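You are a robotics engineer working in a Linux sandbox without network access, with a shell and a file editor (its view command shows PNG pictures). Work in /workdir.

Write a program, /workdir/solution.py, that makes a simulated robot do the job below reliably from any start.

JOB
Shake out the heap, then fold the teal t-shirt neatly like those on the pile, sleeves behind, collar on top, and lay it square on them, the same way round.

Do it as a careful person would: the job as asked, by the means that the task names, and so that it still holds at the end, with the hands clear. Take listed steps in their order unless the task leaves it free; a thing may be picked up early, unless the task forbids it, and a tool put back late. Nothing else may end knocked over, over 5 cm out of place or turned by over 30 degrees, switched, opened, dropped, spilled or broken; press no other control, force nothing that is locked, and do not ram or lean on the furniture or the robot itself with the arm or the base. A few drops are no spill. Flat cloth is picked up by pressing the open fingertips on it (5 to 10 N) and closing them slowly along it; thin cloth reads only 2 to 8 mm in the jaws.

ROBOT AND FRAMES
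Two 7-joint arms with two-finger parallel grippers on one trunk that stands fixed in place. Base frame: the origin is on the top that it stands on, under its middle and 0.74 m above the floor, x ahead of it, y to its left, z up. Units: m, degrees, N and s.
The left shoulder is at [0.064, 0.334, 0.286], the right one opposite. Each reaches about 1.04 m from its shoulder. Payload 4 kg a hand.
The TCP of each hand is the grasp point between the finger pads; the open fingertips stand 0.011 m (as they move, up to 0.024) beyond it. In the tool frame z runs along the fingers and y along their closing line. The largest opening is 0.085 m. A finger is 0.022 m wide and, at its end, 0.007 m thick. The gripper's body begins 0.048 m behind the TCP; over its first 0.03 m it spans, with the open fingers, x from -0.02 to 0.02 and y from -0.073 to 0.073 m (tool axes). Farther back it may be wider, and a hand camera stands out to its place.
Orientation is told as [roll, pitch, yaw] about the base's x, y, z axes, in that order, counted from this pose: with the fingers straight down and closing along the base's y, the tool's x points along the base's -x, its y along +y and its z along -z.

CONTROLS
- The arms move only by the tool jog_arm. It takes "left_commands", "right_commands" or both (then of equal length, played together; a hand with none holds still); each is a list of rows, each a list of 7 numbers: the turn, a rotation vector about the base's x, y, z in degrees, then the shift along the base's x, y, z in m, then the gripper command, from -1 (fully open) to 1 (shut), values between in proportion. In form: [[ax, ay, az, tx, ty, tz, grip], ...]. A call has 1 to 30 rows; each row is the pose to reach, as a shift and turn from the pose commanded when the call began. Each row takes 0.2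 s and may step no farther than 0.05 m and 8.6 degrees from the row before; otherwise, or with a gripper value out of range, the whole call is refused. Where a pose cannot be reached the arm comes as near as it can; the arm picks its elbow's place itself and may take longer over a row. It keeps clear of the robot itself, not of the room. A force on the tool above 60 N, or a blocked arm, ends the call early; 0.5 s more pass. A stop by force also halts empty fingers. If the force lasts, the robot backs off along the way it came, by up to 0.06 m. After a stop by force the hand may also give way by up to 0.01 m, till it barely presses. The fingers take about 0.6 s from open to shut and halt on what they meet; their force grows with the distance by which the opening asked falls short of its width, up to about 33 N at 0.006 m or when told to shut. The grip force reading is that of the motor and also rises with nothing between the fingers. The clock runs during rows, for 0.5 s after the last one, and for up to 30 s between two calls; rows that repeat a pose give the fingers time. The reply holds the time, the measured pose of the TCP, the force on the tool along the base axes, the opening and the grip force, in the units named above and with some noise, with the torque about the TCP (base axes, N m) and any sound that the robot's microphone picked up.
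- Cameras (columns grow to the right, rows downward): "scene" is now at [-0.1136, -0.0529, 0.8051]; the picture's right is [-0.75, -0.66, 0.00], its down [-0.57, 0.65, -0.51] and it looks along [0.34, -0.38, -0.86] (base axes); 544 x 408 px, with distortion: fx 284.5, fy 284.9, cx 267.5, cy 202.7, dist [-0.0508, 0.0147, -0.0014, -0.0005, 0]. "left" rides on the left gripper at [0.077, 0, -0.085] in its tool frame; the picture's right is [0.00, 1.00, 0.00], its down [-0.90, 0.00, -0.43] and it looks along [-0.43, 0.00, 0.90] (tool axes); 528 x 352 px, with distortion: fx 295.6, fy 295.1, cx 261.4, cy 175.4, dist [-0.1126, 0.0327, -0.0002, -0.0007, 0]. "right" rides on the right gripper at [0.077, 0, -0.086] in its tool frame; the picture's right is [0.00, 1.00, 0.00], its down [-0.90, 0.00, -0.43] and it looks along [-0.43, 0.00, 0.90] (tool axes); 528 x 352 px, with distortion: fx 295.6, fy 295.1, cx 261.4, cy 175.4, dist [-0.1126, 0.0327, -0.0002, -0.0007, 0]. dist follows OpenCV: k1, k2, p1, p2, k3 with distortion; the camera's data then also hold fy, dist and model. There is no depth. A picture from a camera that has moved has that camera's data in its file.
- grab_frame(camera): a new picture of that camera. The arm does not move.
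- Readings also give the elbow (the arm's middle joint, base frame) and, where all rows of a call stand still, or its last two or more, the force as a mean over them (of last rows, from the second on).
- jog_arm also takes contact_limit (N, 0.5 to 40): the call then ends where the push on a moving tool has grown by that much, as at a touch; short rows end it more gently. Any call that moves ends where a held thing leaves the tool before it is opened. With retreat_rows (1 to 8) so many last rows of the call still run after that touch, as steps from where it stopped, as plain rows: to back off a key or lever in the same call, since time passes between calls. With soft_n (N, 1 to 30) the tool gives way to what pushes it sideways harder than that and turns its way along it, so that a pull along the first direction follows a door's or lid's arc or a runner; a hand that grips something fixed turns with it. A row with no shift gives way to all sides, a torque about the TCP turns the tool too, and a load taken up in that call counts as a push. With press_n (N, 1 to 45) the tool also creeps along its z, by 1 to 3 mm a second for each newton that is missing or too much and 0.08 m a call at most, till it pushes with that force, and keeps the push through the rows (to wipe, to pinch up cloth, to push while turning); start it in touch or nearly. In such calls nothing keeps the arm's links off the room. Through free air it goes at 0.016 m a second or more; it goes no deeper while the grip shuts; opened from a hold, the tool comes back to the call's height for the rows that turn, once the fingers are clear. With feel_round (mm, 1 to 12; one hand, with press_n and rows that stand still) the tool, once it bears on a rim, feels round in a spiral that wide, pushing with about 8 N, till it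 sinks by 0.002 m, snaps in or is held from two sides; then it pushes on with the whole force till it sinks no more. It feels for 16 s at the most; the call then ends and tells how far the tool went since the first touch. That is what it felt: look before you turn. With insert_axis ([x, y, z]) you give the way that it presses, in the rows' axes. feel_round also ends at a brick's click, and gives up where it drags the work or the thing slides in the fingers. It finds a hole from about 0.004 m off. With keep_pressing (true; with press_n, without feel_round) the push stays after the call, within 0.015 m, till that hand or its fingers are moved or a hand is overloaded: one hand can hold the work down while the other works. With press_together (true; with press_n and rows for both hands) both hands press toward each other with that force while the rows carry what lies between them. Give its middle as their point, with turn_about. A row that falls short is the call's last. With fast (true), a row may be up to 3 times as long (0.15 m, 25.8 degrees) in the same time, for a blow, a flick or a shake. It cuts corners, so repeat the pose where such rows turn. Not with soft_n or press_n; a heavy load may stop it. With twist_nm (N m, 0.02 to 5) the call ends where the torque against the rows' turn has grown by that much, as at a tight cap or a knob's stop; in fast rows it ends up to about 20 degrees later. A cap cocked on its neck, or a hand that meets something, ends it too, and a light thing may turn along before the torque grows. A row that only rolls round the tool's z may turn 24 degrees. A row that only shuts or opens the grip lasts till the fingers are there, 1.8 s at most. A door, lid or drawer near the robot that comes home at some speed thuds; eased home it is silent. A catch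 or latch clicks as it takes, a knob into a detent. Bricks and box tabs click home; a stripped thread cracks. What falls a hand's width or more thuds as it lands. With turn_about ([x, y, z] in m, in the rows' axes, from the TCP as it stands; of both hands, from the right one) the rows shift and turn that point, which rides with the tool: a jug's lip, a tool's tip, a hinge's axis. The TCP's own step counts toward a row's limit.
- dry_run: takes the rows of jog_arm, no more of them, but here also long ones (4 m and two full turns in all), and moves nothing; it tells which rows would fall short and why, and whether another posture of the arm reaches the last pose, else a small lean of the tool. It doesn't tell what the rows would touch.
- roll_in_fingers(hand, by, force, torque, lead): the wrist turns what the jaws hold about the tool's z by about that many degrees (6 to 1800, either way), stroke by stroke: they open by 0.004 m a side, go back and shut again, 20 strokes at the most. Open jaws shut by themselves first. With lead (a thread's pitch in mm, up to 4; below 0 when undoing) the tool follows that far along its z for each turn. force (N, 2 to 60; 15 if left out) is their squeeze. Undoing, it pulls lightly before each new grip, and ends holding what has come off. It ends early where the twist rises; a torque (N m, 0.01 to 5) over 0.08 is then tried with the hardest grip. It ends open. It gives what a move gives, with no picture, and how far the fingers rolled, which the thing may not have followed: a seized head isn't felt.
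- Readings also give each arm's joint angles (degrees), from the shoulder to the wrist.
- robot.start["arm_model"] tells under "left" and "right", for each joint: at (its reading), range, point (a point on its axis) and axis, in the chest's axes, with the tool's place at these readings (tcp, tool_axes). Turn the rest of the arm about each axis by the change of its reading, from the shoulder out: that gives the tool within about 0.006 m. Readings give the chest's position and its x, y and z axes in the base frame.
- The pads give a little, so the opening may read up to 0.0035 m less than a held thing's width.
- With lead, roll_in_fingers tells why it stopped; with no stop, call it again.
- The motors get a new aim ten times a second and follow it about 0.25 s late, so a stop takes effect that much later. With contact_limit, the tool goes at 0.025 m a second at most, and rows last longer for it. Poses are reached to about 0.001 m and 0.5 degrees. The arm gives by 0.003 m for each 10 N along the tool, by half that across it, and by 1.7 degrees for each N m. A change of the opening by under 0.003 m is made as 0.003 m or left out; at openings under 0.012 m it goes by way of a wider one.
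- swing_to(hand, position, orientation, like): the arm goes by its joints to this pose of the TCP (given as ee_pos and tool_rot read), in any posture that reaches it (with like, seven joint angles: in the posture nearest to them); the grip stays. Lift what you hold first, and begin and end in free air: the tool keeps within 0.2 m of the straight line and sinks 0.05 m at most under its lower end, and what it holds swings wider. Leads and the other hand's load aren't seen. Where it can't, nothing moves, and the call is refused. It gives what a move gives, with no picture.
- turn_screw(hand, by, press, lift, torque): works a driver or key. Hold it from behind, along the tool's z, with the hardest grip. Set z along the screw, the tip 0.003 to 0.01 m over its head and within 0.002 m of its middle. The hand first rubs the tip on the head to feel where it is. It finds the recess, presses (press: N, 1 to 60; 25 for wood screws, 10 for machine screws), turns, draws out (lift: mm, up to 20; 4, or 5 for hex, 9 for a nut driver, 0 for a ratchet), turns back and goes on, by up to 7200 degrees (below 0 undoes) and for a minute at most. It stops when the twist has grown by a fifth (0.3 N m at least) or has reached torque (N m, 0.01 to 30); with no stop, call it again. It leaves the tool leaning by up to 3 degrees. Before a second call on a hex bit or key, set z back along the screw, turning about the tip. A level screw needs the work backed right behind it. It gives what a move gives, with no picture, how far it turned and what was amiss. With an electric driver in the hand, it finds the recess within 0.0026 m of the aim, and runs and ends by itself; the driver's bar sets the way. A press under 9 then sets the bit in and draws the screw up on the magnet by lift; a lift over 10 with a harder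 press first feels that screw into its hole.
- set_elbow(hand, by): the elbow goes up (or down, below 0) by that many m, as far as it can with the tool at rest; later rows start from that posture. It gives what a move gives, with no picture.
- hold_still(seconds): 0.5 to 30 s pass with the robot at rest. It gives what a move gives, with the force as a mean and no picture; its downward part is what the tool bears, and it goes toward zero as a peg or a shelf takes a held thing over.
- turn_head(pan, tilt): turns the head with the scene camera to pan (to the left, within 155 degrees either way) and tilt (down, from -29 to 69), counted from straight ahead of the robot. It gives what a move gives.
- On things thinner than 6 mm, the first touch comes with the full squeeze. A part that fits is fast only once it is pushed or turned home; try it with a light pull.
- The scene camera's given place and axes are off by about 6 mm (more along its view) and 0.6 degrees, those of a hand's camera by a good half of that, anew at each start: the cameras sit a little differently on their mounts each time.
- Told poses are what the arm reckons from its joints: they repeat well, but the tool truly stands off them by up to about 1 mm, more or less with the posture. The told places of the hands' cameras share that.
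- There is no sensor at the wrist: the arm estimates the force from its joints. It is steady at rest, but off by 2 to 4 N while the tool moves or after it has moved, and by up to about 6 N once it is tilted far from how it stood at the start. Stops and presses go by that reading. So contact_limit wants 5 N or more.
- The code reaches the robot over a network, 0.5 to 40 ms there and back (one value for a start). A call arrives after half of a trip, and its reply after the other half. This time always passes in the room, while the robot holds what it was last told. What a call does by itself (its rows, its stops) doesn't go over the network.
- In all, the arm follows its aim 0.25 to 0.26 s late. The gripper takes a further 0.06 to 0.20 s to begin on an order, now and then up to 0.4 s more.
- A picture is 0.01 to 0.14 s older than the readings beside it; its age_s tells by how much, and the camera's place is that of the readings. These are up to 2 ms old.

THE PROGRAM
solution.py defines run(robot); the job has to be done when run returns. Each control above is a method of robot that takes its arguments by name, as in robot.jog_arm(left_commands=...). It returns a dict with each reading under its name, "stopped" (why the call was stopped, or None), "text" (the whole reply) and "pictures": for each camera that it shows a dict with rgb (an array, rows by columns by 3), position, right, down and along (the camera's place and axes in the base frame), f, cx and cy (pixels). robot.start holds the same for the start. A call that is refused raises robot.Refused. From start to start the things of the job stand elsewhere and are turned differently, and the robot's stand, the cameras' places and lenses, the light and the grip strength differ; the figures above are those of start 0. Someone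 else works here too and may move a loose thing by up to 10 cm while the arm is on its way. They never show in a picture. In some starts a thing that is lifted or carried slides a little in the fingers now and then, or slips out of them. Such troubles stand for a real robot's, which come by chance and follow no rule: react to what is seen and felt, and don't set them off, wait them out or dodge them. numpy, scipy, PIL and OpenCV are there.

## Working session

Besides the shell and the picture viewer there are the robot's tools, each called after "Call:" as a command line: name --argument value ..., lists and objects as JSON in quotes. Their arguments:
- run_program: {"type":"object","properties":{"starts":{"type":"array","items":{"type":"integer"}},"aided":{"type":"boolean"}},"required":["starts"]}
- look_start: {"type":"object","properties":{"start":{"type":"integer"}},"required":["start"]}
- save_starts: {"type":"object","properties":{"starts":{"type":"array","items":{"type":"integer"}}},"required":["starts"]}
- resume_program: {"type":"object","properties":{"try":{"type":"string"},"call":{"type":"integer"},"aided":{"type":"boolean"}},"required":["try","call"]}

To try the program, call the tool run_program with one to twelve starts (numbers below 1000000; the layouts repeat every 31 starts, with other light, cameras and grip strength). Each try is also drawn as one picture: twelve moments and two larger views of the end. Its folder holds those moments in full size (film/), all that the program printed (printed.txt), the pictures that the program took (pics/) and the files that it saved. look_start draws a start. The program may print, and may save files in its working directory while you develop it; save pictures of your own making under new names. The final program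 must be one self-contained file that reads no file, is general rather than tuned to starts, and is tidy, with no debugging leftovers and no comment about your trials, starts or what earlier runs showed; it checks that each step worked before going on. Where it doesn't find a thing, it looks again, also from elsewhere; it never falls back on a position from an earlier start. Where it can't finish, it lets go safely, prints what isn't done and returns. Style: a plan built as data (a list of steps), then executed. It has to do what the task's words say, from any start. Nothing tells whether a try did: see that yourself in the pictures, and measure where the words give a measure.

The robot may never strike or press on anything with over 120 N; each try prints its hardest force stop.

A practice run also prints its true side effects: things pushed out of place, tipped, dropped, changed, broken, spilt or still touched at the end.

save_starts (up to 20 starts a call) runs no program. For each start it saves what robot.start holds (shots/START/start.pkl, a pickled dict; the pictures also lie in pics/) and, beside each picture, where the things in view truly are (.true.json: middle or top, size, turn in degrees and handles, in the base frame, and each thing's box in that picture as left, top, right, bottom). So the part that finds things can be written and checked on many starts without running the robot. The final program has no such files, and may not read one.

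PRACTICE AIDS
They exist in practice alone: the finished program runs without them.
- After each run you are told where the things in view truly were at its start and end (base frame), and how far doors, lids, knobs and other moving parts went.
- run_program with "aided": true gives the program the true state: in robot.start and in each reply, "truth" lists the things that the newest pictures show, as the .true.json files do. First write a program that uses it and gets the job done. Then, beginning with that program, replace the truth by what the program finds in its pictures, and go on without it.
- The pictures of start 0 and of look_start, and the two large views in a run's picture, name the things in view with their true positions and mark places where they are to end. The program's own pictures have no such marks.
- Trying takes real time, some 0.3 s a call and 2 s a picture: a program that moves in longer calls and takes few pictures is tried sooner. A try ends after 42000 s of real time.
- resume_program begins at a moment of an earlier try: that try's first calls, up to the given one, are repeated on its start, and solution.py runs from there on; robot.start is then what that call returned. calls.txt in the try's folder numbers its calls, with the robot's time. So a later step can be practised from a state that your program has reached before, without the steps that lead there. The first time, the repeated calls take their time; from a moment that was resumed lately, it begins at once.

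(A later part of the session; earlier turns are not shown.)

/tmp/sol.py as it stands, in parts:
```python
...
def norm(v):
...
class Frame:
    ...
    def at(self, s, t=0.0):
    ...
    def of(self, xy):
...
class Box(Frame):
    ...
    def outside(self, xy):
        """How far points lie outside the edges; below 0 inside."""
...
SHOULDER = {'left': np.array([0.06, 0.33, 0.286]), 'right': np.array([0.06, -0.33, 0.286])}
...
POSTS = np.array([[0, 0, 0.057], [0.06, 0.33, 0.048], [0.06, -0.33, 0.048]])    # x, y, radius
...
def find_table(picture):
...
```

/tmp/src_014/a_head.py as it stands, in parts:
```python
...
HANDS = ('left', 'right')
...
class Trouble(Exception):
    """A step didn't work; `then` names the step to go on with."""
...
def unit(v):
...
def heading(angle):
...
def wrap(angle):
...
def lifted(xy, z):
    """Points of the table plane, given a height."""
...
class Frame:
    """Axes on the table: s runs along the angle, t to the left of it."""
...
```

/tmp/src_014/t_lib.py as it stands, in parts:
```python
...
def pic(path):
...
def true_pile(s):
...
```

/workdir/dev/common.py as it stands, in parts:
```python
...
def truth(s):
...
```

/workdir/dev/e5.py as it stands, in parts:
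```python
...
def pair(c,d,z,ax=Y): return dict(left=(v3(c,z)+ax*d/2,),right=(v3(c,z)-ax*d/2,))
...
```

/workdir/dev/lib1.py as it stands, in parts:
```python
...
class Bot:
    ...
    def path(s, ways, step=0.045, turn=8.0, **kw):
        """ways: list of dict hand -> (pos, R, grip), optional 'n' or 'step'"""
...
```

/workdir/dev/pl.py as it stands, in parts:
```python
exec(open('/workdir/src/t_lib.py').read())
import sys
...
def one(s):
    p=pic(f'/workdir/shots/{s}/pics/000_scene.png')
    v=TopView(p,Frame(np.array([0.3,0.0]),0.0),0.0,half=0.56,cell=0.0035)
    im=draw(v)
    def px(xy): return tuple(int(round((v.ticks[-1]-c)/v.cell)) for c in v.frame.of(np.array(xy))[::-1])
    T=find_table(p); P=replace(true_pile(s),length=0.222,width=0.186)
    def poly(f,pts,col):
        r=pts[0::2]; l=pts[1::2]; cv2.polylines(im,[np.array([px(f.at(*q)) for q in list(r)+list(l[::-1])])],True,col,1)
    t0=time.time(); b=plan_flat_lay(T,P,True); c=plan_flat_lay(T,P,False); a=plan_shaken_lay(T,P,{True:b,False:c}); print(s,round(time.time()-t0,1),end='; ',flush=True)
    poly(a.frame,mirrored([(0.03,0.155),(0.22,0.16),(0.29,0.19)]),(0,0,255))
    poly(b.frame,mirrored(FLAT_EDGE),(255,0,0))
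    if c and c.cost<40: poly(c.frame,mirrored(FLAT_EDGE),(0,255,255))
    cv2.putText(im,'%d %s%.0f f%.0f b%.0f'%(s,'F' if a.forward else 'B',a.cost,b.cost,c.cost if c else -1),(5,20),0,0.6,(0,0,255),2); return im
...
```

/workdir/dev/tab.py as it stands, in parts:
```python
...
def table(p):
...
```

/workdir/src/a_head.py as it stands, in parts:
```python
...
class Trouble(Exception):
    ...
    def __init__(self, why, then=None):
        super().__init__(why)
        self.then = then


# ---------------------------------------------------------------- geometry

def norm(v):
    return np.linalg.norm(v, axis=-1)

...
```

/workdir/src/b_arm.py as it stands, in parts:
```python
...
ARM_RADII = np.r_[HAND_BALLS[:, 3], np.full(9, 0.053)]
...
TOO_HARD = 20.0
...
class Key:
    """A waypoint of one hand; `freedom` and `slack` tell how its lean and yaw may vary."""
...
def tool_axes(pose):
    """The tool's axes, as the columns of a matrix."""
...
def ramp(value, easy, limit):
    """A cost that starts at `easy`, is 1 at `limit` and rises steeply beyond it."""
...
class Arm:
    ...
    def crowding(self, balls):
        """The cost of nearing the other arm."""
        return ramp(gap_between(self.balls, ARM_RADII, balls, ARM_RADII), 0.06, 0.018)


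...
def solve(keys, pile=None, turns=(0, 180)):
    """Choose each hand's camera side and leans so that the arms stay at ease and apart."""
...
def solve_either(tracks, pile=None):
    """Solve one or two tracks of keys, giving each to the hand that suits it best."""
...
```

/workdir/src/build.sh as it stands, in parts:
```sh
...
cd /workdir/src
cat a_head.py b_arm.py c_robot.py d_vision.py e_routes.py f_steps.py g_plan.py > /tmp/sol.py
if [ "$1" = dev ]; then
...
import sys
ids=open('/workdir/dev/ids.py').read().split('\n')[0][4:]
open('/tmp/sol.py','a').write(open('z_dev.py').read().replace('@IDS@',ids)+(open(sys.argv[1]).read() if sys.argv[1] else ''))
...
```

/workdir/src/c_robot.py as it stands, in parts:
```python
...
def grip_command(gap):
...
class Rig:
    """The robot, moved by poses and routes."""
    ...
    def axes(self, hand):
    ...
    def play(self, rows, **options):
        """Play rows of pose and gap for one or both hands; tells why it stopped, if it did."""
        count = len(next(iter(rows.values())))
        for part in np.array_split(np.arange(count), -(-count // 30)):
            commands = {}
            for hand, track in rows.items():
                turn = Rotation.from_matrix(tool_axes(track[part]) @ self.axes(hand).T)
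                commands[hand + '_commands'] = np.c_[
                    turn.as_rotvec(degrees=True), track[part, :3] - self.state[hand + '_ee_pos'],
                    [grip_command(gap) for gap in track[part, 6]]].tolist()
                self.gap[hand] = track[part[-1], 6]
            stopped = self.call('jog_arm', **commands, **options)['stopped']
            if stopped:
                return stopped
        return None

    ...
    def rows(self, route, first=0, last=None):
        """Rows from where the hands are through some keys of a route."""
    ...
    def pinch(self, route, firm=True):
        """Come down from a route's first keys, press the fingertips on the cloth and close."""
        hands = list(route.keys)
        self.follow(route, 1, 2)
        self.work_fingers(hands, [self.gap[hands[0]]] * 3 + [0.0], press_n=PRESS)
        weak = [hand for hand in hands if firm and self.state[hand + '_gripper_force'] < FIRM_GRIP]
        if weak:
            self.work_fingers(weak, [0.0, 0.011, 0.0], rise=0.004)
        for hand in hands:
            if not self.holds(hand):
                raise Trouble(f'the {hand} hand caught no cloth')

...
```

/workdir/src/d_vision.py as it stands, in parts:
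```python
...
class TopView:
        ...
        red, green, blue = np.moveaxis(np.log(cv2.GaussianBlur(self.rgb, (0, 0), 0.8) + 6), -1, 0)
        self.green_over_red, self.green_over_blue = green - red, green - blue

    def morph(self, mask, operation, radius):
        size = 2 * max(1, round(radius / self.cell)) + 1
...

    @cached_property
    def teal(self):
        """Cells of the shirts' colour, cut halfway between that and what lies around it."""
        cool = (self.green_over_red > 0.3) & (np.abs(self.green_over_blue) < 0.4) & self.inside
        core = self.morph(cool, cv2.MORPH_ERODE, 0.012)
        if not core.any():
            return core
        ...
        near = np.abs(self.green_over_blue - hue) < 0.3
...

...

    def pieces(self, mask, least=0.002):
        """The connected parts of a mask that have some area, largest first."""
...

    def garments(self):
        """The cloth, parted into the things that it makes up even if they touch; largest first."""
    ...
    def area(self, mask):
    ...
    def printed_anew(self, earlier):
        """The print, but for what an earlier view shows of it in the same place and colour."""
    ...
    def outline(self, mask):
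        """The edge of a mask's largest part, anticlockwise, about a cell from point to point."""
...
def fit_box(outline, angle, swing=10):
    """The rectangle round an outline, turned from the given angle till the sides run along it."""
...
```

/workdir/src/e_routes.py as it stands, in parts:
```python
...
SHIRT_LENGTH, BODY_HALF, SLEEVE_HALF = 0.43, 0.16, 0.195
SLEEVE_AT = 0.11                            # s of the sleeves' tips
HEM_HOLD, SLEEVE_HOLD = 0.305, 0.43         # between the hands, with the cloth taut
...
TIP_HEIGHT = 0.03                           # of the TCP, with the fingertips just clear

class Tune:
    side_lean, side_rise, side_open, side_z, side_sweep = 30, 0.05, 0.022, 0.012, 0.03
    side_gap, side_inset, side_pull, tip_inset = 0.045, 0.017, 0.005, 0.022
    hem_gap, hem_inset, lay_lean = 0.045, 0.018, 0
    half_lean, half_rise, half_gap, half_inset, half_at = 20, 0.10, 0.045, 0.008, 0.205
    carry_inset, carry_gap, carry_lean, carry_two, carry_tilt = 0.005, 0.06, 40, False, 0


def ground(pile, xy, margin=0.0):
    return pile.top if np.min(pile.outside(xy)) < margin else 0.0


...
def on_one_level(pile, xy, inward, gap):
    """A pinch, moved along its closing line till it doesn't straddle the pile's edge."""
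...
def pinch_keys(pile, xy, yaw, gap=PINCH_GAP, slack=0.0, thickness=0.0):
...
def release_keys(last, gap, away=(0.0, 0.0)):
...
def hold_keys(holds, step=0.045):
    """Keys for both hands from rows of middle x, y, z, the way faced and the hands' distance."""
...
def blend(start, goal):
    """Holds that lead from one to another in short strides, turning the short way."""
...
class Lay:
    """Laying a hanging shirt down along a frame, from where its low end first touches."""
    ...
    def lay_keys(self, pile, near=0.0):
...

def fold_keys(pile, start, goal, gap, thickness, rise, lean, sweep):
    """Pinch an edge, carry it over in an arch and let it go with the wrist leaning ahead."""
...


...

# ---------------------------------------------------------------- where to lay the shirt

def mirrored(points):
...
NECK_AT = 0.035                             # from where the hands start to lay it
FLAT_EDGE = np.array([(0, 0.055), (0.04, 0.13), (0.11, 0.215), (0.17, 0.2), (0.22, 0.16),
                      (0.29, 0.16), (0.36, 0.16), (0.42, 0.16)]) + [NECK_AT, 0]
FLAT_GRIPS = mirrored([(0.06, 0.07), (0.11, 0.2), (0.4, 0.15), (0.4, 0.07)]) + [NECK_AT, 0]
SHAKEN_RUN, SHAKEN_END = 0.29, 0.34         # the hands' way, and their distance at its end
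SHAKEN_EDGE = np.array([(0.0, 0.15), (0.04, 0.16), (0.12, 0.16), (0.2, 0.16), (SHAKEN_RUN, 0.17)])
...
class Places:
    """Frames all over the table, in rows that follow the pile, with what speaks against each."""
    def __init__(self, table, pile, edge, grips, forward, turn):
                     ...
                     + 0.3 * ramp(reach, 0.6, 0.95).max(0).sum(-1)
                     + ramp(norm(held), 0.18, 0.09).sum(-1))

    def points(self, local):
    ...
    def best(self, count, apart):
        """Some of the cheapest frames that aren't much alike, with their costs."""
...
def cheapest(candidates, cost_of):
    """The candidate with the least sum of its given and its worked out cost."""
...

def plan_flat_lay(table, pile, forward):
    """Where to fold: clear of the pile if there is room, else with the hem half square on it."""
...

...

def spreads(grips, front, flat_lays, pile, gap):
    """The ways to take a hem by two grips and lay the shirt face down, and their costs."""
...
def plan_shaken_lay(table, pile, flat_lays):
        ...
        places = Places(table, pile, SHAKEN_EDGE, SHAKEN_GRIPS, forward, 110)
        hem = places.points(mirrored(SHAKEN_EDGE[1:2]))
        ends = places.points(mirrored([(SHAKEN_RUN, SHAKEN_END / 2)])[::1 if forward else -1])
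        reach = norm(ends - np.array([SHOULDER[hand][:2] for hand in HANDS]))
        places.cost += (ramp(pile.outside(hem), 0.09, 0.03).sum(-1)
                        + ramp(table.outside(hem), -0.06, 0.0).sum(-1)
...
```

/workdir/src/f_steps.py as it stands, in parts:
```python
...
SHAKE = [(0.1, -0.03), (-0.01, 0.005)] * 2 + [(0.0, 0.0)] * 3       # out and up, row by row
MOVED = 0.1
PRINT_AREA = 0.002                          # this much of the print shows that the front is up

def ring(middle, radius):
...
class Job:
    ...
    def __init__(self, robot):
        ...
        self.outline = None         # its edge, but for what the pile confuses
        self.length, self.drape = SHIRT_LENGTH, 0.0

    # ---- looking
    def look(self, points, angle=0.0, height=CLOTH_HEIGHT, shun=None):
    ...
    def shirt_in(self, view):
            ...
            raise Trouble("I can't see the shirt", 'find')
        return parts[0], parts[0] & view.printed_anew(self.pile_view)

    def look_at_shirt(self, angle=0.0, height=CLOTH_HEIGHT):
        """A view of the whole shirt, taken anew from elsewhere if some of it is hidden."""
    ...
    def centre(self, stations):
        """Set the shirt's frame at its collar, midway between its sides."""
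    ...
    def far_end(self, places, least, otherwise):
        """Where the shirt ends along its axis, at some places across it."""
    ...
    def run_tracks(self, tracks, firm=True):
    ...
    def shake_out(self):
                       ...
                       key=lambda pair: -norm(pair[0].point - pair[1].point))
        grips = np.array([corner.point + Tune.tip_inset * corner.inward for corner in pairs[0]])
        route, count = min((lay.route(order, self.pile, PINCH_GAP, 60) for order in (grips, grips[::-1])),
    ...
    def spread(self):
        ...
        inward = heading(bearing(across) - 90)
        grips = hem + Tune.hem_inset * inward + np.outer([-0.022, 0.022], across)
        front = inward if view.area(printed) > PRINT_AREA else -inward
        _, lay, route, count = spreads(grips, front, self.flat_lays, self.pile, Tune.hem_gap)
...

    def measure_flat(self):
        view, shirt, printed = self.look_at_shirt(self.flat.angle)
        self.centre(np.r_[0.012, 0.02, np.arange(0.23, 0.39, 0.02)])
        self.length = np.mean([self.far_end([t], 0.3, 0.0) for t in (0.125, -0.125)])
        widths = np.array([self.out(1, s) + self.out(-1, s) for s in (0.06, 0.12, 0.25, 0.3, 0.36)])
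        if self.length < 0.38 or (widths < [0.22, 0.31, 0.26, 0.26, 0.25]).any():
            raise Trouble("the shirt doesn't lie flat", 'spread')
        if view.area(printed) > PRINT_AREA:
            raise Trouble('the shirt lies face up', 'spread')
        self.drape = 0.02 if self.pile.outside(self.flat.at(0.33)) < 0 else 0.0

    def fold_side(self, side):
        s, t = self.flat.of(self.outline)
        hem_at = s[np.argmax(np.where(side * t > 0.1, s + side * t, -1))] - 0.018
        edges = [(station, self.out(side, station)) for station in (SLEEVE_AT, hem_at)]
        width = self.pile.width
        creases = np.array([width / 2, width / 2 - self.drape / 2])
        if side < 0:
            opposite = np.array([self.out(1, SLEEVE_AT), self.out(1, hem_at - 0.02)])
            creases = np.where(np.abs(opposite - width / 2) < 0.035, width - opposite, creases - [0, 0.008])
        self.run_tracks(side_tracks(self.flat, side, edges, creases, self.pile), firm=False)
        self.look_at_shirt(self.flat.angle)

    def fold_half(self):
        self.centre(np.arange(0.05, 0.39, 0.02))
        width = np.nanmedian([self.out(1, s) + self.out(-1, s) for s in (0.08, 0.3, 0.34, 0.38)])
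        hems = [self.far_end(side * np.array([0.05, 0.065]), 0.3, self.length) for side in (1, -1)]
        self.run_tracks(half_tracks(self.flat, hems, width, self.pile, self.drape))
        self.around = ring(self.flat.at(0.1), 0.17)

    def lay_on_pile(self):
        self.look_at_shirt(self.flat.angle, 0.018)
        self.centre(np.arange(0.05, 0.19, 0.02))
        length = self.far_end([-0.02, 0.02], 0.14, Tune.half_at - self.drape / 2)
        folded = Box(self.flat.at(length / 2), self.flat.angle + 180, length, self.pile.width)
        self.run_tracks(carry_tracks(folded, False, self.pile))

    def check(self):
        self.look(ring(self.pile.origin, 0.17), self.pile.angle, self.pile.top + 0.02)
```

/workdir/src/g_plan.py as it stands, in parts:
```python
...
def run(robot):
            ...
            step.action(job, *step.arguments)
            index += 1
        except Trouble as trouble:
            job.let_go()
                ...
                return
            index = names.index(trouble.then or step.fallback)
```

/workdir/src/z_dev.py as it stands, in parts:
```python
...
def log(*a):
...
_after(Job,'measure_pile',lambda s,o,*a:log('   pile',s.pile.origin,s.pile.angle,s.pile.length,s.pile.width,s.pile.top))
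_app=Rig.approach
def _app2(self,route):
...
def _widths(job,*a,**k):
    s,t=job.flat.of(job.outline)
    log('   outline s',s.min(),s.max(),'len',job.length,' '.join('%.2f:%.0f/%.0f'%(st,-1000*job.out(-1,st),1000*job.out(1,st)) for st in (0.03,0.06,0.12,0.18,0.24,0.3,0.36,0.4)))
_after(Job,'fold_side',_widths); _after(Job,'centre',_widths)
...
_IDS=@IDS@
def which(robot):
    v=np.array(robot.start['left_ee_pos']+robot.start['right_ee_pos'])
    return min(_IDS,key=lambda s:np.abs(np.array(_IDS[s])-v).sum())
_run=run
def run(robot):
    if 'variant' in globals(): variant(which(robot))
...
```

View /workdir/pics/v.png

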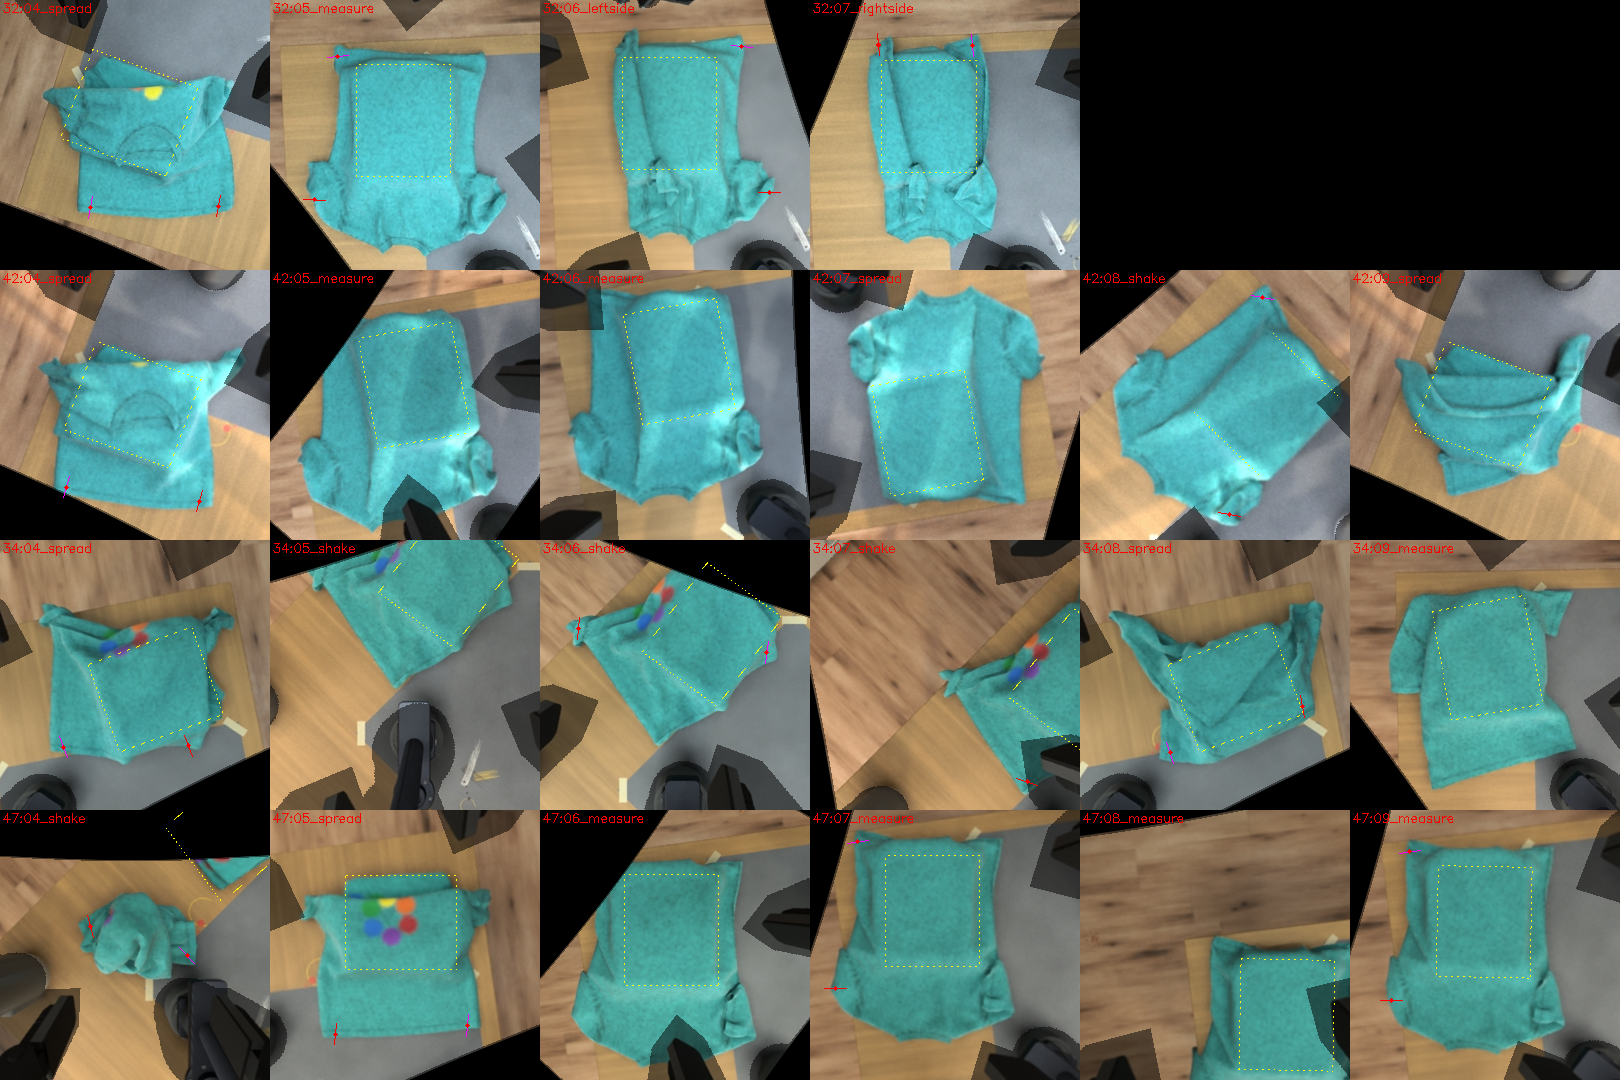

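```bash
cd /workdir; cat > /tmp/b.py <<'E'
exec(open('/workdir/src/t_lib.py').read())
for s in (1,2,3,4,6,11,16,18,21,26,0,15,19,28,29,30,14,5,8,17):
    P=true_pile(s); T=find_table(pic(f'/workdir/shots/{s}/pics/000_scene.png'))
    def edge(f):
        d=np.arange(0,1,0.002); return d[np.argmax(T.outside(f(d))>0)]
    print(s,'pile',P.origin.round(3),round(P.angle),'mast s,t',np.round(P.of(np.zeros(2)),3),'rbase',np.round(P.of(POSTS[2,:2]),2),'left edge at sleeve %.3f at hem %.3f far %.3f'%(edge(lambda d:P.at(-0.19,d)),edge(lambda d:P.at(0.08,d)),edge(lambda d:P.at(d,0))-0.114),
      'Lreach far/near %.2f %.2f'%(norm(P.at(0.14,0.065)-SHOULDER['left'][:2]),norm(P.at(-0.11,0.065)-SHOULDER['left'][:2])))
E
OMP_NUM_THREADS=1 python3 /tmp/b.py; grep -v 'fingers\|shift' runs/014_start17/log.txt | cut -c1-300 | tail -14; python3 dev/sheet.py 016 44 45 36 31 60 58 only=measure,side,half,stack,check n=6 size=260
```

```text
1 pile [ 0.359 -0.109] -47 mast s,t [-0.325 -0.188] rbase [-0.04 -0.37] left edge at sleeve 0.242 at hem 0.252 far 0.046 Lreach far/near 0.67 0.42
2 pile [ 0.382 -0.15 ] -48 mast s,t [-0.367 -0.184] rbase [-0.08 -0.36] left edge at sleeve 0.188 at hem 0.206 far 0.070 Lreach far/near 0.71 0.46
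3 pile [ 0.32 -0.06] -36 mast s,t [-0.294 -0.14 ] rbase [-0.05 -0.37] left edge at sleeve 0.214 at hem 0.174 far 0.048 Lreach far/near 0.59 0.34
4 pile [ 0.4  -0.13] -38 mast s,t [-0.395 -0.144] rbase [-0.14 -0.37] left edge at sleeve 0.198 at hem 0.170 far 0.054 Lreach far/near 0.70 0.45
6 pile [ 0.395 -0.071] -46 mast s,t [-0.325 -0.235] rbase [-0.05 -0.42] left edge at sleeve 0.194 at hem 0.202 far 0.050 Lreach far/near 0.66 0.41
11 pile [ 0.322 -0.145] -45 mast s,t [-0.33  -0.125] rbase [-0.05 -0.32] left edge at sleeve 0.228 at hem 0.224 far 0.040 Lreach far/near 0.67 0.42
16 pile [ 0.372 -0.097] -52 mast s,t [-0.305 -0.233] rbase [-0.01 -0.39] left edge at sleeve 0.170 at hem 0.202 far 0.042 Lreach far/near 0.67 0.42
18 pile [ 0.385 -0.098] -47 mast s,t [-0.334 -0.215] rbase [-0.05 -0.4 ] left edge at sleeve 0.168 at hem 0.180 far 0.034 Lreach far/near 0.67 0.42
21 pile [ 0.397 -0.119] -34 mast s,t [-0.396 -0.123] rbase [-0.16 -0.36] left edge at sleeve 0.214 at hem 0.162 far 0.070 Lreach far/near 0.68 0.44
26 pile [ 0.349 -0.104] -37 mast s,t [-0.341 -0.127] rbase [-0.09 -0.35] left edge at sleeve 0.226 at hem 0.188 far 0.064 Lreach far/near 0.64 0.40
0 pile [ 0.241 -0.564] 218 mast s,t [-0.157 -0.593] rbase [-0.  -0.3] left edge at sleeve 0.120 at hem 0.156 far 0.050 Lreach far/near 1.04 0.93
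15 pile [ 0.26  -0.516] 237 mast s,t [-0.291 -0.499] rbase [-0.05 -0.27] left edge at sleeve 0.268 at hem 0.210 far 0.064 Lreach far/near 1.01 0.85
19 pile [ 0.223 -0.47 ] 221 mast s,t [-0.14  -0.501] rbase [ 0.03 -0.21] left edge at sleeve 0.154 at hem 0.172 far 0.052 Lreach far/near 0.95 0.83
28 pile [ 0.286 -0.557] 228 mast s,t [-0.223 -0.585] rbase [-0.02 -0.32] left edge at sleeve 0.196 at hem 0.184 far 0.046 Lreach far/near 1.05 0.92
29 pile [ 0.217 -0.526] 227 mast s,t [-0.237 -0.517] rbase [-0.04 -0.25] left edge at sleeve 0.208 at hem 0.200 far 0.064 Lreach far/near 1.01 0.87
30 pile [ 0.332 -0.432] 226 mast s,t [-0.08  -0.539] rbase [ 0.12 -0.27] left edge at sleeve 0.222 at hem 0.224 far 0.042 Lreach far/near 0.93 0.83
14 pile [0.476 0.387] -1 mast s,t [-0.469 -0.395] rbase [-0.4  -0.72] left edge at sleeve 0.178 at hem 0.186 far 0.052 Lreach far/near 0.57 0.33
5 pile [ 0.596 -0.239] 270 mast s,t [-0.239 -0.596] rbase [ 0.09 -0.54] left edge at sleeve 0.140 at hem 0.140 far 0.054 Lreach far/near 0.93 0.76
8 pile [ 0.472 -0.235] 269 mast s,t [-0.227 -0.476] rbase [ 0.1  -0.41] left edge at sleeve 0.140 at hem 0.146 far 0.042 Lreach far/near 0.85 0.66
17 pile [ 0.503 -0.241] 266 mast s,t [-0.205 -0.519] rbase [ 0.12 -0.44] left edge at sleeve 0.210 at hem 0.232 far 0.052 Lreach far/near 0.87 0.69
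 156.9  2820 TROUBLE the left hand caught no cloth -> None l w0.0000 g30 z0.028 F[1.4, 0.9, 6.5] r w0.0032 g38 z0.029 F[2.0, -2.4, 6.3]
 159.3  2872 STEP half
 159.3  2872    route 3.4 l at [0.253, 0.109] yaw 99 lean 0/11 r at [0.276, -0.036] yaw 279 lean 6/11
 176.2  3252 STEP stack
 178.8  3255    truth own [[0.622, 0.183, 0.011], [0.646, 0.042, 0.009], [0.603, 0.035, 0.012], [0.584, 0.093, 0.026]] neck [0.664, 0.118, 0.002] top 0.047 open 0.24
 178.8  3255    look v08_stack.png left eye [0.545, 0.08, 0.442]
 178.8  3255    route 0.5 r at [0.477, 0.077] yaw 98 lean 0/40
 182.9  3258    elbow off right 0.137 twist 53 [23.3, 55.2, -45.0, 71.3, 38.7, 68.3, 28.4]
 184.6  3280    elbow off right 0.138 twist 53 [24.5, 60.4, -41.5, 74.2, 41.4, 60.7, 26.3]
 186.9  3332    elbow off right 0.137 twist 53 [24.6, 60.8, -41.2, 74.2, 41.7, 60.1, 26.1]
 200.3  3576 STEP check
 202.3  3579    truth own [[0.584, -0.347, 0.039], [0.422, -0.31, 0.056], [0.443, -0.267, 0.055], [0.5, -0.249, 0.072]] neck [0.5, -0.328, 0.058] top 0.092 open 0.24
 202.3  3579    look v09_check.png right eye [0.505, -0.244, 0.44]
 202.3  3579 END
```

View /workdir/pics/v.png

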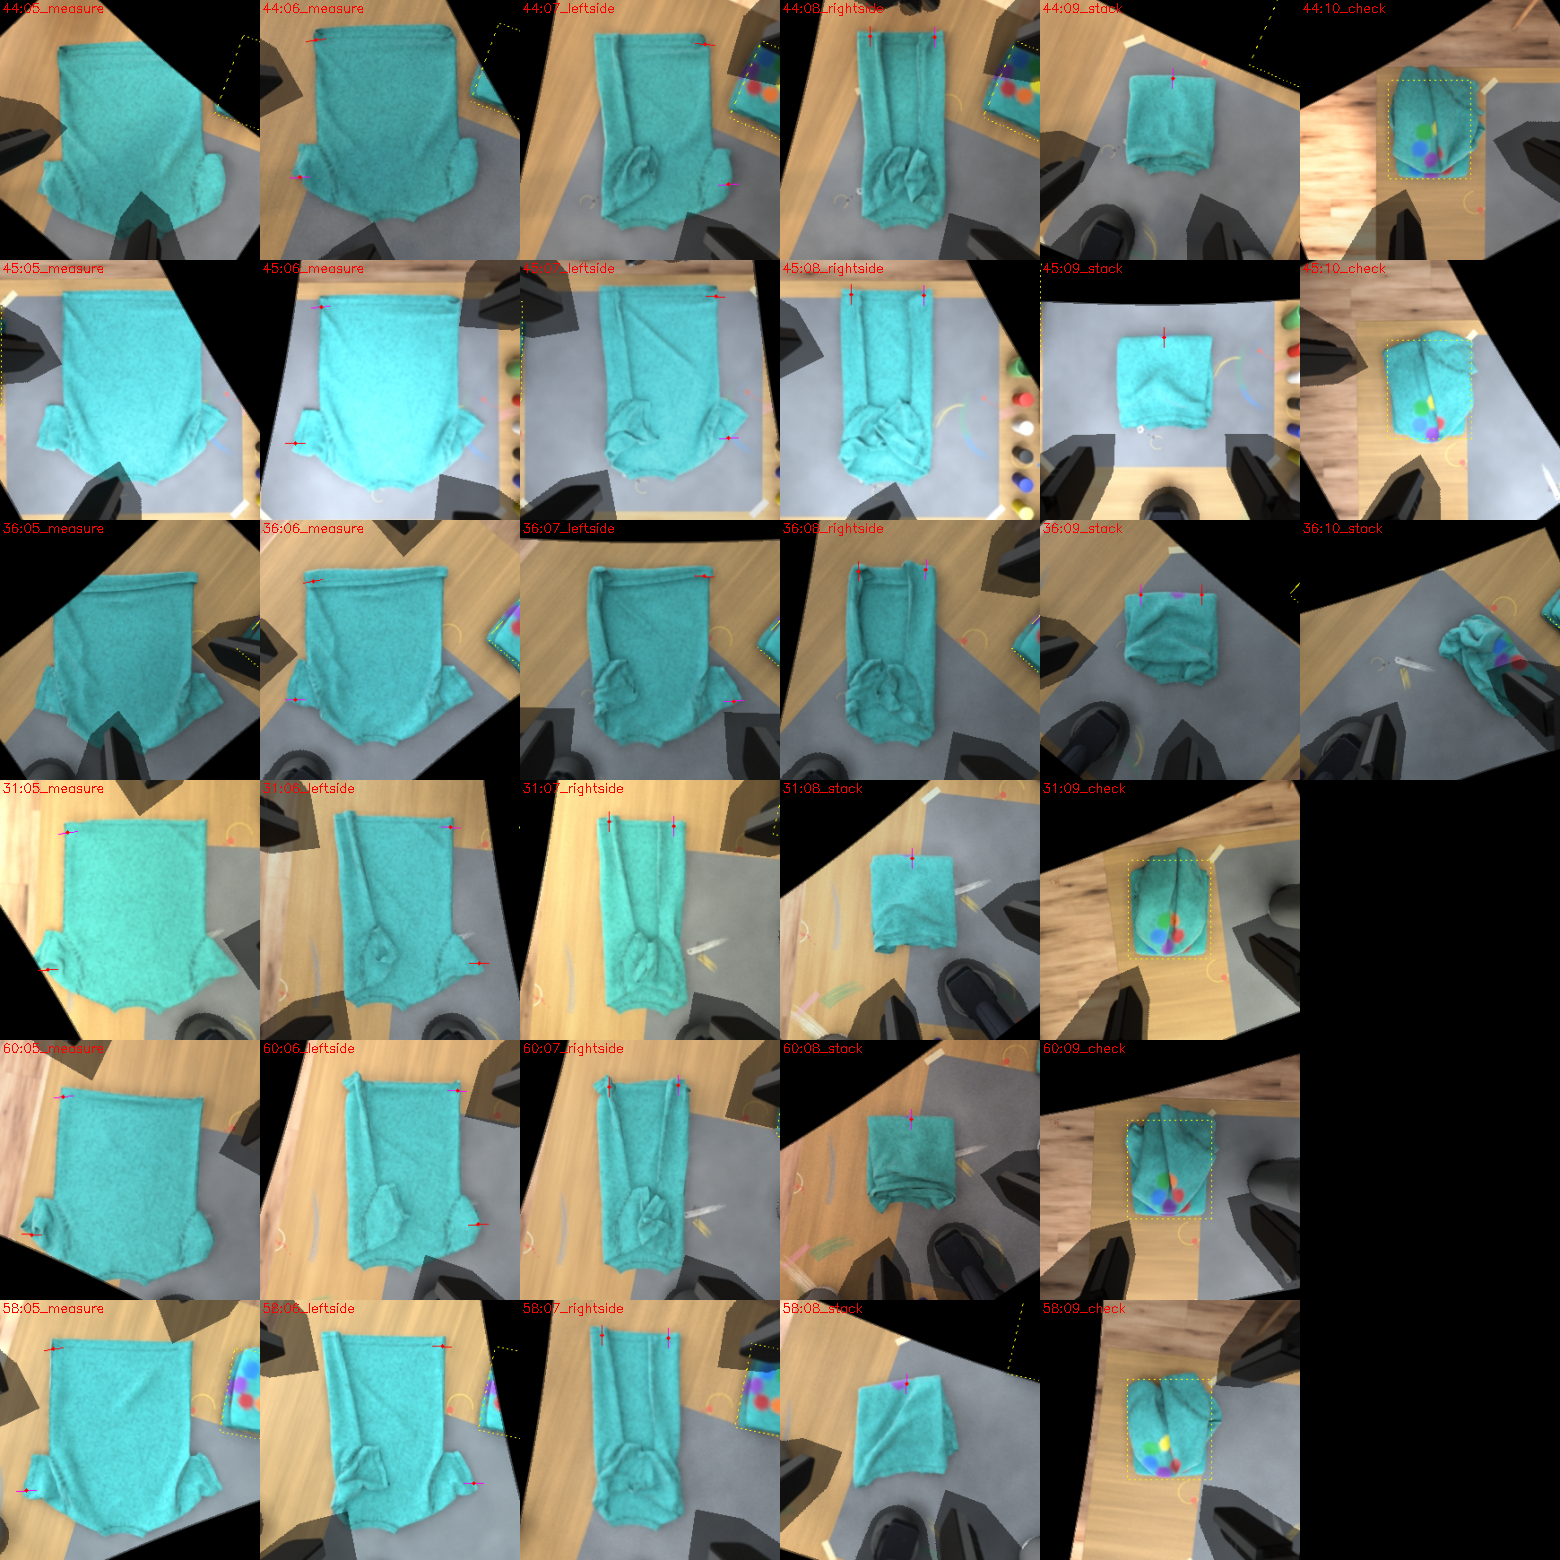

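```bash
cd /workdir/src; mkdir -p /tmp/src_016; cp * /tmp/src_016/; python3 - <<'E'
import re
def sub(f,a,b,n=1):
    s=open(f).read(); assert s.count(a)>=1,(f,a); open(f,'w').write(s.replace(a,b) if n==0 else s.replace(a,b,n))
# --- play: ease into each part
sub('c_robot.py','''        for part in np.array_split(np.arange(count), -(-count // 30)):
            commands = {}
            for hand, track in rows.items():
                turn = Rotation.from_matrix(tool_axes(track[part]) @ self.axes(hand).T)
                commands[hand + '_commands'] = np.c_[
                    turn.as_rotvec(degrees=True), track[part, :3] - self.state[hand + '_ee_pos'],
                    [grip_command(gap) for gap in track[part, 6]]].tolist()
''','''        for part in np.array_split(np.arange(count), -(-count // 29)):
            commands = {}
            for hand, track in rows.items():
                turn = Rotation.from_matrix(tool_axes(track[part]) @ self.axes(hand).T)
                moves = np.c_[turn.as_rotvec(degrees=True), track[part, :3] - self.state[hand + '_ee_pos'],
                              [grip_command(gap) for gap in track[part, 6]]]
                halfway = np.r_[moves[0, :6] / 2, moves[0, 6]]
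                commands[hand + '_commands'] = [halfway.tolist()] + moves.tolist()
''')
sub('b_arm.py','balls, ARM_RADII), 0.06, 0.018)','balls, ARM_RADII), 0.075, 0.028)')
sub('c_robot.py','''                raise Trouble(f'the {hand} hand caught no cloth')''','''                raise Missed(f'the {hand} hand caught no cloth')''')
sub('a_head.py','''        self.then = then

''','''        self.then = then


class Missed(Trouble):
    """A pinch caught nothing; the cloth still lies much as it did."""

''')
# --- face test
sub('d_vision.py','''    def pieces(self, mask''','''    @cached_property
    def lower_print(self):
        """The print's blue, purple and red dots, which nothing on the table looks like."""
        return self.morph(self.printed & (self.green_over_blue < 0.2), cv2.MORPH_OPEN, 0.006)

    def pieces(self, mask''')
E
python3 - <<'E'
s=open('/workdir/src/e_routes.py').read()
a=s.index('class Tune:'); b=s.index('def ground(')
s=s[:a]+'''class Tune:
    side_lean, side_rise, side_open, side_z, side_sweep = 35, 0.05, 0.022, 0.012, 0.03
    side_gap, side_inset, side_pull, tip_inset = 0.042, 0.005, 0.005, 0.022
    hem_gap, hem_inset, lay_lean = 0.045, 0.005, 30
    half_lean, half_rise, half_gap, half_inset, half_t, half_at = 0, 0.09, 0.045, 0.015, 0.07, 0.24
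    half_sweep, half_z, half_wider = 0.035, 0.022, 0.0
    carry_inset, carry_gap, carry_lean, carry_apart, carry_z = 0.005, 0.06, 40, 0.0, 0.042


'''+s[b:]
a=s.index('def fold_keys('); b=s.index('# ---------------------------------------------------------------- where to lay')
s=s[:a]+'''def arch_keys(pile, first, goal, thickness, rise, lean, sweep):
    """Carry an edge over in an arch from a key, and let it go with the wrist leaning ahead."""
    start, keys = first.point[:2], []
    ahead, last = unit(goal - start), ground(pile, goal, 0.025) + thickness + TIP_HEIGHT
    for share, up in ((0.08, 0.45), (0.3, 0.88), (0.55, 1.0), (0.82, 0.62), (1, 0)):
        z = first.point[2] + np.sqrt(share) * (last - first.point[2]) + up * rise
        keys.append(Key(lifted(start + share * (goal - start), z), first.yaw,
                        lean=share * lean * ahead, step=0.03))
    return keys + release_keys(keys[-1], Tune.side_open, sweep * ahead)


def side_tracks(flat, side, edges, creases, pile):
    """Fold a side onto the back by its sleeve and its hem corner, given as (s, distance out)."""
    tracks, gap, inward = [], Tune.side_gap, heading(flat.angle - 90 * side)
    for (s, out), crease, pull in zip(edges, creases, (-1, 1)):
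        start = on_one_level(pile, flat.at(s, side * (out - Tune.side_inset)), inward, gap)
        goal = flat.at(s + pull * Tune.side_pull, side * (2 * crease + gap) - flat.of(start)[1])
        keys = pinch_keys(pile, start, flat.angle, gap)
        tracks.append(keys + arch_keys(pile, keys[-1], goal, Tune.side_z, Tune.side_rise,
                                       Tune.side_lean, Tune.side_sweep))
    return tracks


def half_tracks(flat, shoulders, pile, onto_pile):
    """Fold the collar half onto the hem half by the shoulders, given as (s, t).

    A hem half that lies on the pile is first drawn back till the fold meets the pile's edge.
    """
    tracks, gap = [], Tune.half_gap
    for s, t in shoulders:
        grip, wider = s + Tune.half_inset, np.sign(t) * Tune.half_wider
        keys = pinch_keys(pile, flat.at(grip, t), flat.angle + 90, gap)
        if onto_pile:
            free = pile.length + 0.006 - grip - gap / 2
            yaw = keys[0].yaw + wrap(pile.angle - flat.angle)
            back = pile.at(0.085 - pile.length / 2 - free, t)
            keys += [Key(lifted(flat.at(grip + 0.02, t), pile.top + 0.12), yaw, step=0.03),
                     Key(lifted(back, pile.top + 0.185), yaw, step=0.02)]
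            goal, rise = pile.at(free + 0.032 - pile.length / 2, t + wider), 0.03
        else:
            goal = flat.at(2 * (Tune.half_at + 0.016) - grip - gap, t + wider)
            rise = Tune.half_rise
        tracks.append(keys + arch_keys(pile, keys[-1], goal, Tune.half_z, rise, Tune.half_lean,
                                       Tune.half_sweep))
    return tracks


def carry_tracks(folded, apart, pile):
    """Lift the folded shirt by its fold and draw it over the pile, collar end first."""
    length, along = folded.length, heading(folded.angle)
    grip = folded.at(Tune.carry_inset - length / 2)
    base, top = ground(pile, grip, 0.01), length + pile.top + 0.06
    raised = np.array([*(grip + 0.7 * length * along), top, folded.angle, apart])
    holds = [np.array([*(grip + 0.15 * length * along), base + 0.45 * length, folded.angle, apart]), raised]
    holds += blend(raised, [*pile.at(pile.length / 2 + 0.025), top, pile.angle, apart])
    end = Tune.carry_inset - pile.length / 2
    for s, z in ((pile.length / 2, length - 0.01), (0.0, 0.62 * length), (end + 0.03, 0.075),
                 (end, Tune.carry_z)):
        holds.append([*pile.at(s), pile.top + z, holds[-1][3], apart])
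    tracks = []
    for hand, side in zip(HANDS[:2 if apart else 1], (0.5, -0.5)):
        keys = pinch_keys(pile, grip + side * apart * heading(folded.angle + 90), folded.angle + 90,
                          Tune.carry_gap, thickness=0.012)
        keys += [replace(key, step=0.03) for key in hold_keys(holds)[hand]]
        for key, share in zip(keys[-3:], (0.4, 0.8, 1)):
            key.lean = -share * Tune.carry_lean * heading(pile.angle)
        tracks.append(keys + release_keys(keys[-1], 0.025, -0.03 * heading(pile.angle)))
    return tracks


'''+s[b:]
s=s.replace("FLAT_GRIPS = mirrored([(0.06, 0.07), (0.11, 0.2), (0.4, 0.15), (0.4, 0.07)]) + [NECK_AT, 0]",
 "FLAT_GRIPS = mirrored([(0.03, 0.07), (0.11, 0.215), (0.4, 0.15), (0.43, 0.07)]) + [NECK_AT, 0]")
s=s.replace("+ ramp(norm(held), 0.18, 0.09).sum(-1))","+ ramp(norm(held[..., None, :] - POSTS[:, :2]) - POSTS[:, 2], 0.13, 0.05).sum((-1, -2)))")
a=s.index('def plan_flat_lay('); b=s.index('def spreads(')
s=s[:a]+'''def frames_over_pile(pile):
    """Frames that put the hem half on the pile, with costs for being short of square on it."""
    frames = []
    for short, aside, turn in itertools.product((0.045, 0.025, 0.005), (0.0, 0.012), (0, -4, 4)):
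        hem = Frame(pile.at(pile.length / 2 - short, 0.0), pile.angle + turn)
        for side in {np.sign(aside), -np.sign(aside)}:
            frames.append((Frame(hem.at(-SHIRT_LENGTH, side * aside), hem.angle),
                           8 + ((0.045 - short) / 0.025) ** 2 + (aside / 0.008) ** 2 + (turn / 2) ** 2))
    return frames


def plan_flat_lay(table, pile, forward):
    """Where to fold: clear of the pile if there is room, else with the hem half square on it."""
    def lay_at(frame):
        return Lay(frame, forward, SHIRT_LENGTH, SHIRT_LENGTH, HEM_HOLD, np.inf, 0.035)

    def effort(frame, enough):
        cost = solve(lay_at(frame).lay_keys(pile), pile).cost
        flat = Frame(frame.at(NECK_AT), frame.angle)
        onto_pile = pile.outside(flat.at(0.3)) < 0
        shoulders = [(0.02, Tune.half_t), (0.02, -Tune.half_t)]
        for tracks in [half_tracks(flat, shoulders, pile, onto_pile)] + [
                side_tracks(flat, side, [(SLEEVE_AT, 0.21), (0.39, 0.155)], [0.08, 0.095], pile)
                for side in (1, -1)]:
            if cost < enough:
                cost += 0.5 * solve_either(tracks, pile).cost
        return cost

    places = Places(table, pile, FLAT_EDGE, FLAT_GRIPS, forward, 85)
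    places.cost += ramp(pile.outside(places.cloth).min(-1), 0.05, 0.02)
    frame, cost = cheapest(places.best(8, 0.03), effort)
    if forward and cost > 2 * TOO_HARD:
        def near_posts(frame):
            return ramp(norm(frame.at(*FLAT_GRIPS.T)[:, None] - POSTS[:, :2]) - POSTS[:, 2], 0.07, 0.01).sum()
        over = sorted(((frame, cost + 2 * near_posts(frame)) for frame, cost in frames_over_pile(pile)),
                      key=lambda pair: pair[1])
        frame, cost = min((frame, cost), cheapest(over[:14], effort), key=lambda pair: pair[1])
    return frame and replace(lay_at(frame), cost=cost)


'''+s[b:]
s=s.replace("hem = places.points(mirrored(SHAKEN_EDGE[1:2]))","hem = places.points(mirrored([(0.04, 0.16), (0.04, 0.08), (0.04, 0.0)])[:-1])")
s=s.replace("(ramp(pile.outside(hem), 0.09, 0.03).sum(-1)","(ramp(pile.outside(hem), 0.09, 0.045).sum(-1)")
open('/workdir/src/e_routes.py','w').write(s)

s=open('/workdir/src/f_steps.py').read()
s=s.replace("MOVED = 0.1\n","MOVED = 0.03\n")
s=s.replace("PRINT_AREA = 0.002                          # this much of the print shows that the front is up",
 "PRINT_AREA = 0.002                          # of the print on a folded shirt, at the least\nFRONT_AREA = 0.0008                         # this much of its lower dots shows that the front is up")
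s=s.replace("        self.length, self.drape = SHIRT_LENGTH, 0.0\n","        self.on_pile = False        # whether its hem half lies on the pile\n        self.deeper = 0.0           # how much farther in to pinch, after a miss\n")
s=s.replace("return parts[0], parts[0] & view.printed_anew(self.pile_view)","return parts[0], parts[0] & view.printed_anew(self.pile_view) & view.lower_print")
s=s.replace("front = inward if view.area(printed) > PRINT_AREA else -inward","front = inward if view.area(printed) > FRONT_AREA else -inward")
s=s.replace("grips = hem + Tune.hem_inset * inward","grips = hem + (Tune.hem_inset + self.deeper) * inward")
s=s.replace("corner.point + Tune.tip_inset * corner.inward","corner.point + (Tune.tip_inset + self.deeper) * corner.inward")
a=s.index('    def measure_flat(self):')
s=s[:a]+'''    def measure_flat(self):
        view, shirt, printed = self.look_at_shirt(self.flat.angle)
        self.centre(np.r_[0.012, 0.02, np.arange(0.23, 0.39, 0.02)])
        self.on_pile = self.pile.outside(self.flat.at(0.3)) < 0
        length = np.mean([self.far_end([t], 0.3, 0.0) for t in (0.125, -0.125)])
        widths = np.array([self.out(1, s) + self.out(-1, s) for s in (0.06, 0.12, 0.25, 0.3, 0.36)])
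        if length < 0.38 - 0.03 * self.on_pile or (widths + 0.04 * self.on_pile < [0.22, 0.31, 0.27, 0.27, 0.26]).any():
            raise Trouble("the shirt doesn't lie flat", 'spread')
        if view.area(printed) > FRONT_AREA:
            raise Trouble('the shirt lies face up', 'spread')

    def fold_side(self, side):
        flat, half = self.flat, self.pile.width / 2
        s, t = flat.of(self.outline)
        hem_at = s[np.argmax(np.where(side * t > 0.1, s + side * t, -1))] - 0.018
        stations, edges = (SLEEVE_AT, hem_at), []
        for station in stations:
            outs = np.arange(0.12, np.nan_to_num(self.out(side, station), nan=0.13), 0.001)
            edges.append((station, max(outs[self.table.outside(flat.at(station, side * outs)) < -0.018], default=0.12) - self.deeper))
        if self.on_pile:
            middles = np.array([flat.of(self.pile.at(self.pile.of(flat.at(s))[0]))[1] for s in stations])
            creases = half + side * middles * [0, 1] - ([0.018, 0.004] if side > 0 else [0.026, 0.028])
        elif side > 0:
            creases = half - np.array([0.016, -0.004])
        else:
            opposite = np.array([self.out(1, SLEEVE_AT), self.out(1, hem_at - 0.02)])
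            creases = np.where(np.abs(opposite - half) < 0.035, 2 * half - opposite, half - np.array([0, 0.016])) - [0.016, -0.002]
        self.run_tracks(side_tracks(flat, side, edges, creases, self.pile), firm=False)
        self.look_at_shirt(self.flat.angle)

    def fold_half(self):
        self.centre(np.arange(0.05, 0.39, 0.02))
        s, t = self.flat.of(self.outline)
        shoulders = []
        for side in (1, -1):
            out = min(Tune.half_t, np.nan_to_num(self.out(side, 0.05), nan=1) - 0.014)
            shoulders.append((s[np.abs(t - side * out) < 0.003].min() + self.deeper, side * out))
        self.run_tracks(half_tracks(self.flat, shoulders, self.pile, self.on_pile))
        self.around = ring(self.pile.origin if self.on_pile else self.flat.at(0.34), 0.17)

    def lay_on_pile(self):
        if self.on_pile:
            return
        view, shirt, _ = self.look_at_shirt(self.flat.angle, 0.018)
        whole = min(view.garments(), key=lambda part: norm(view.xy[part].mean(0) - self.flat.at(0.34)))
        folded = fit_box(view.outline(whole), self.flat.angle)
        s, t = folded.of(view.xy[whole])
        fold = s[np.abs(t - t.mean()) < 0.05].min() + self.deeper
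        folded = replace(folded, origin=folded.at(fold + folded.length / 2, t.mean()))
        self.run_tracks(carry_tracks(folded, Tune.carry_apart, self.pile))

    def check(self):
        self.look(ring(self.pile.origin, 0.17), self.pile.angle, self.pile.top + 0.02)

'''
open('/workdir/src/f_steps.py','w').write(s)

s=open('/workdir/src/g_plan.py').read()
s=s.replace('''            index += 1
        except Trouble as trouble:''','''            index, job.deeper = index + 1, 0.0
        except Trouble as trouble:''')
s=s.replace('''            index = names.index(trouble.then or step.fallback)''','''            if isinstance(trouble, Missed):
                job.deeper += 0.012
            else:
                index = names.index(trouble.then or step.fallback)''')
open('/workdir/src/g_plan.py','w').write(s)

s=open('/workdir/src/z_dev.py').read()
s=s.replace("'len',job.length,","")
a=s.index('def which(robot):'); b=s.index('_run=run')
s=s[:a]+'''def which(robot):
    t=[t for t in robot.start.get('truth') or [] if 'folded' in t['name']]
    if not t: return -1
    return min(_IDS,key=lambda s:np.abs(np.array(_IDS[s])-t[0]['centre'][:2]).sum())
'''+s[b:]
s=s.replace("_app=Rig.approach","""_ct=carry_tracks
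def carry_tracks(f,*a): log('   folded',f.origin,f.angle,f.length,f.width); return _ct(f,*a)
_app=Rig.approach""")
open('/workdir/src/z_dev.py','w').write(s)
E
cd /workdir; python3 - <<'E'
import sys; sys.path.insert(0,'dev')
from common import truth
d={s:[round(v,3) for v in [t for t in truth(s) if 'folded' in t['name']][0]['centre'][:2]] for s in range(31)}
open('dev/piles.py','w').write('IDS='+repr(d)+'\n'); print(d)
E
sed -i 's#dev/ids.py#dev/piles.py#' src/build.sh; grep -n "truth" runs/016_start44/printed.txt | head -3; cat runs/016_start44/printed.txt | head -20; ls runs/016_start44 runs/016_start44/pics | head -60
```

```text
{0: [0.241, -0.564], 1: [0.359, -0.109], 2: [0.382, -0.15], 3: [0.32, -0.06], 4: [0.4, -0.13], 5: [0.596, -0.239], 6: [0.395, -0.071], 7: [0.476, -0.238], 8: [0.472, -0.235], 9: [0.451, -0.222], 10: [0.454, -0.237], 11: [0.322, -0.145], 12: [0.519, -0.213], 13: [0.578, -0.238], 14: [0.476, 0.387], 15: [0.26, -0.516], 16: [0.372, -0.097], 17: [0.503, -0.241], 18: [0.385, -0.098], 19: [0.223, -0.47], 20: [0.424, -0.227], 21: [0.397, -0.119], 22: [0.459, -0.221], 23: [0.478, -0.233], 24: [0.483, -0.236], 25: [0.485, -0.232], 26: [0.349, -0.104], 27: [0.538, -0.21], 28: [0.286, -0.557], 29: [0.217, -0.526], 30: [0.332, -0.432]}
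runs/016_start44:
calls.txt
film
film.png
log.txt
pics
printed.txt
solution.py
v01_find.png
v02_find.png
v03_shake.png
v04_spread.png
v05_measure.png
v06_measure.png
v07_leftside.png
v08_rightside.png
v09_stack.png
v10_check.png

runs/016_start44/pics:
000_left.json
000_left.png
000_right.json
000_right.png
000_scene.json
000_scene.png
005_scene.json
005_scene.png
009_right.json
009_right.png
012_right.json
012_right.png
016_right.json
016_right.png
020_right.json
020_right.png
025_left.json
025_left.png
027_right.json
027_right.png
039_left.json
039_left.png
045_left.json
045_left.png
047_right.json
047_right.png
059_right.json
059_right.png
064_left.json
064_left.png
069_right.json
069_right.png
071_left.json
071_left.png
080_right.json
080_right.png
085_right.json
085_right.png
087_left.json
087_left.png
```

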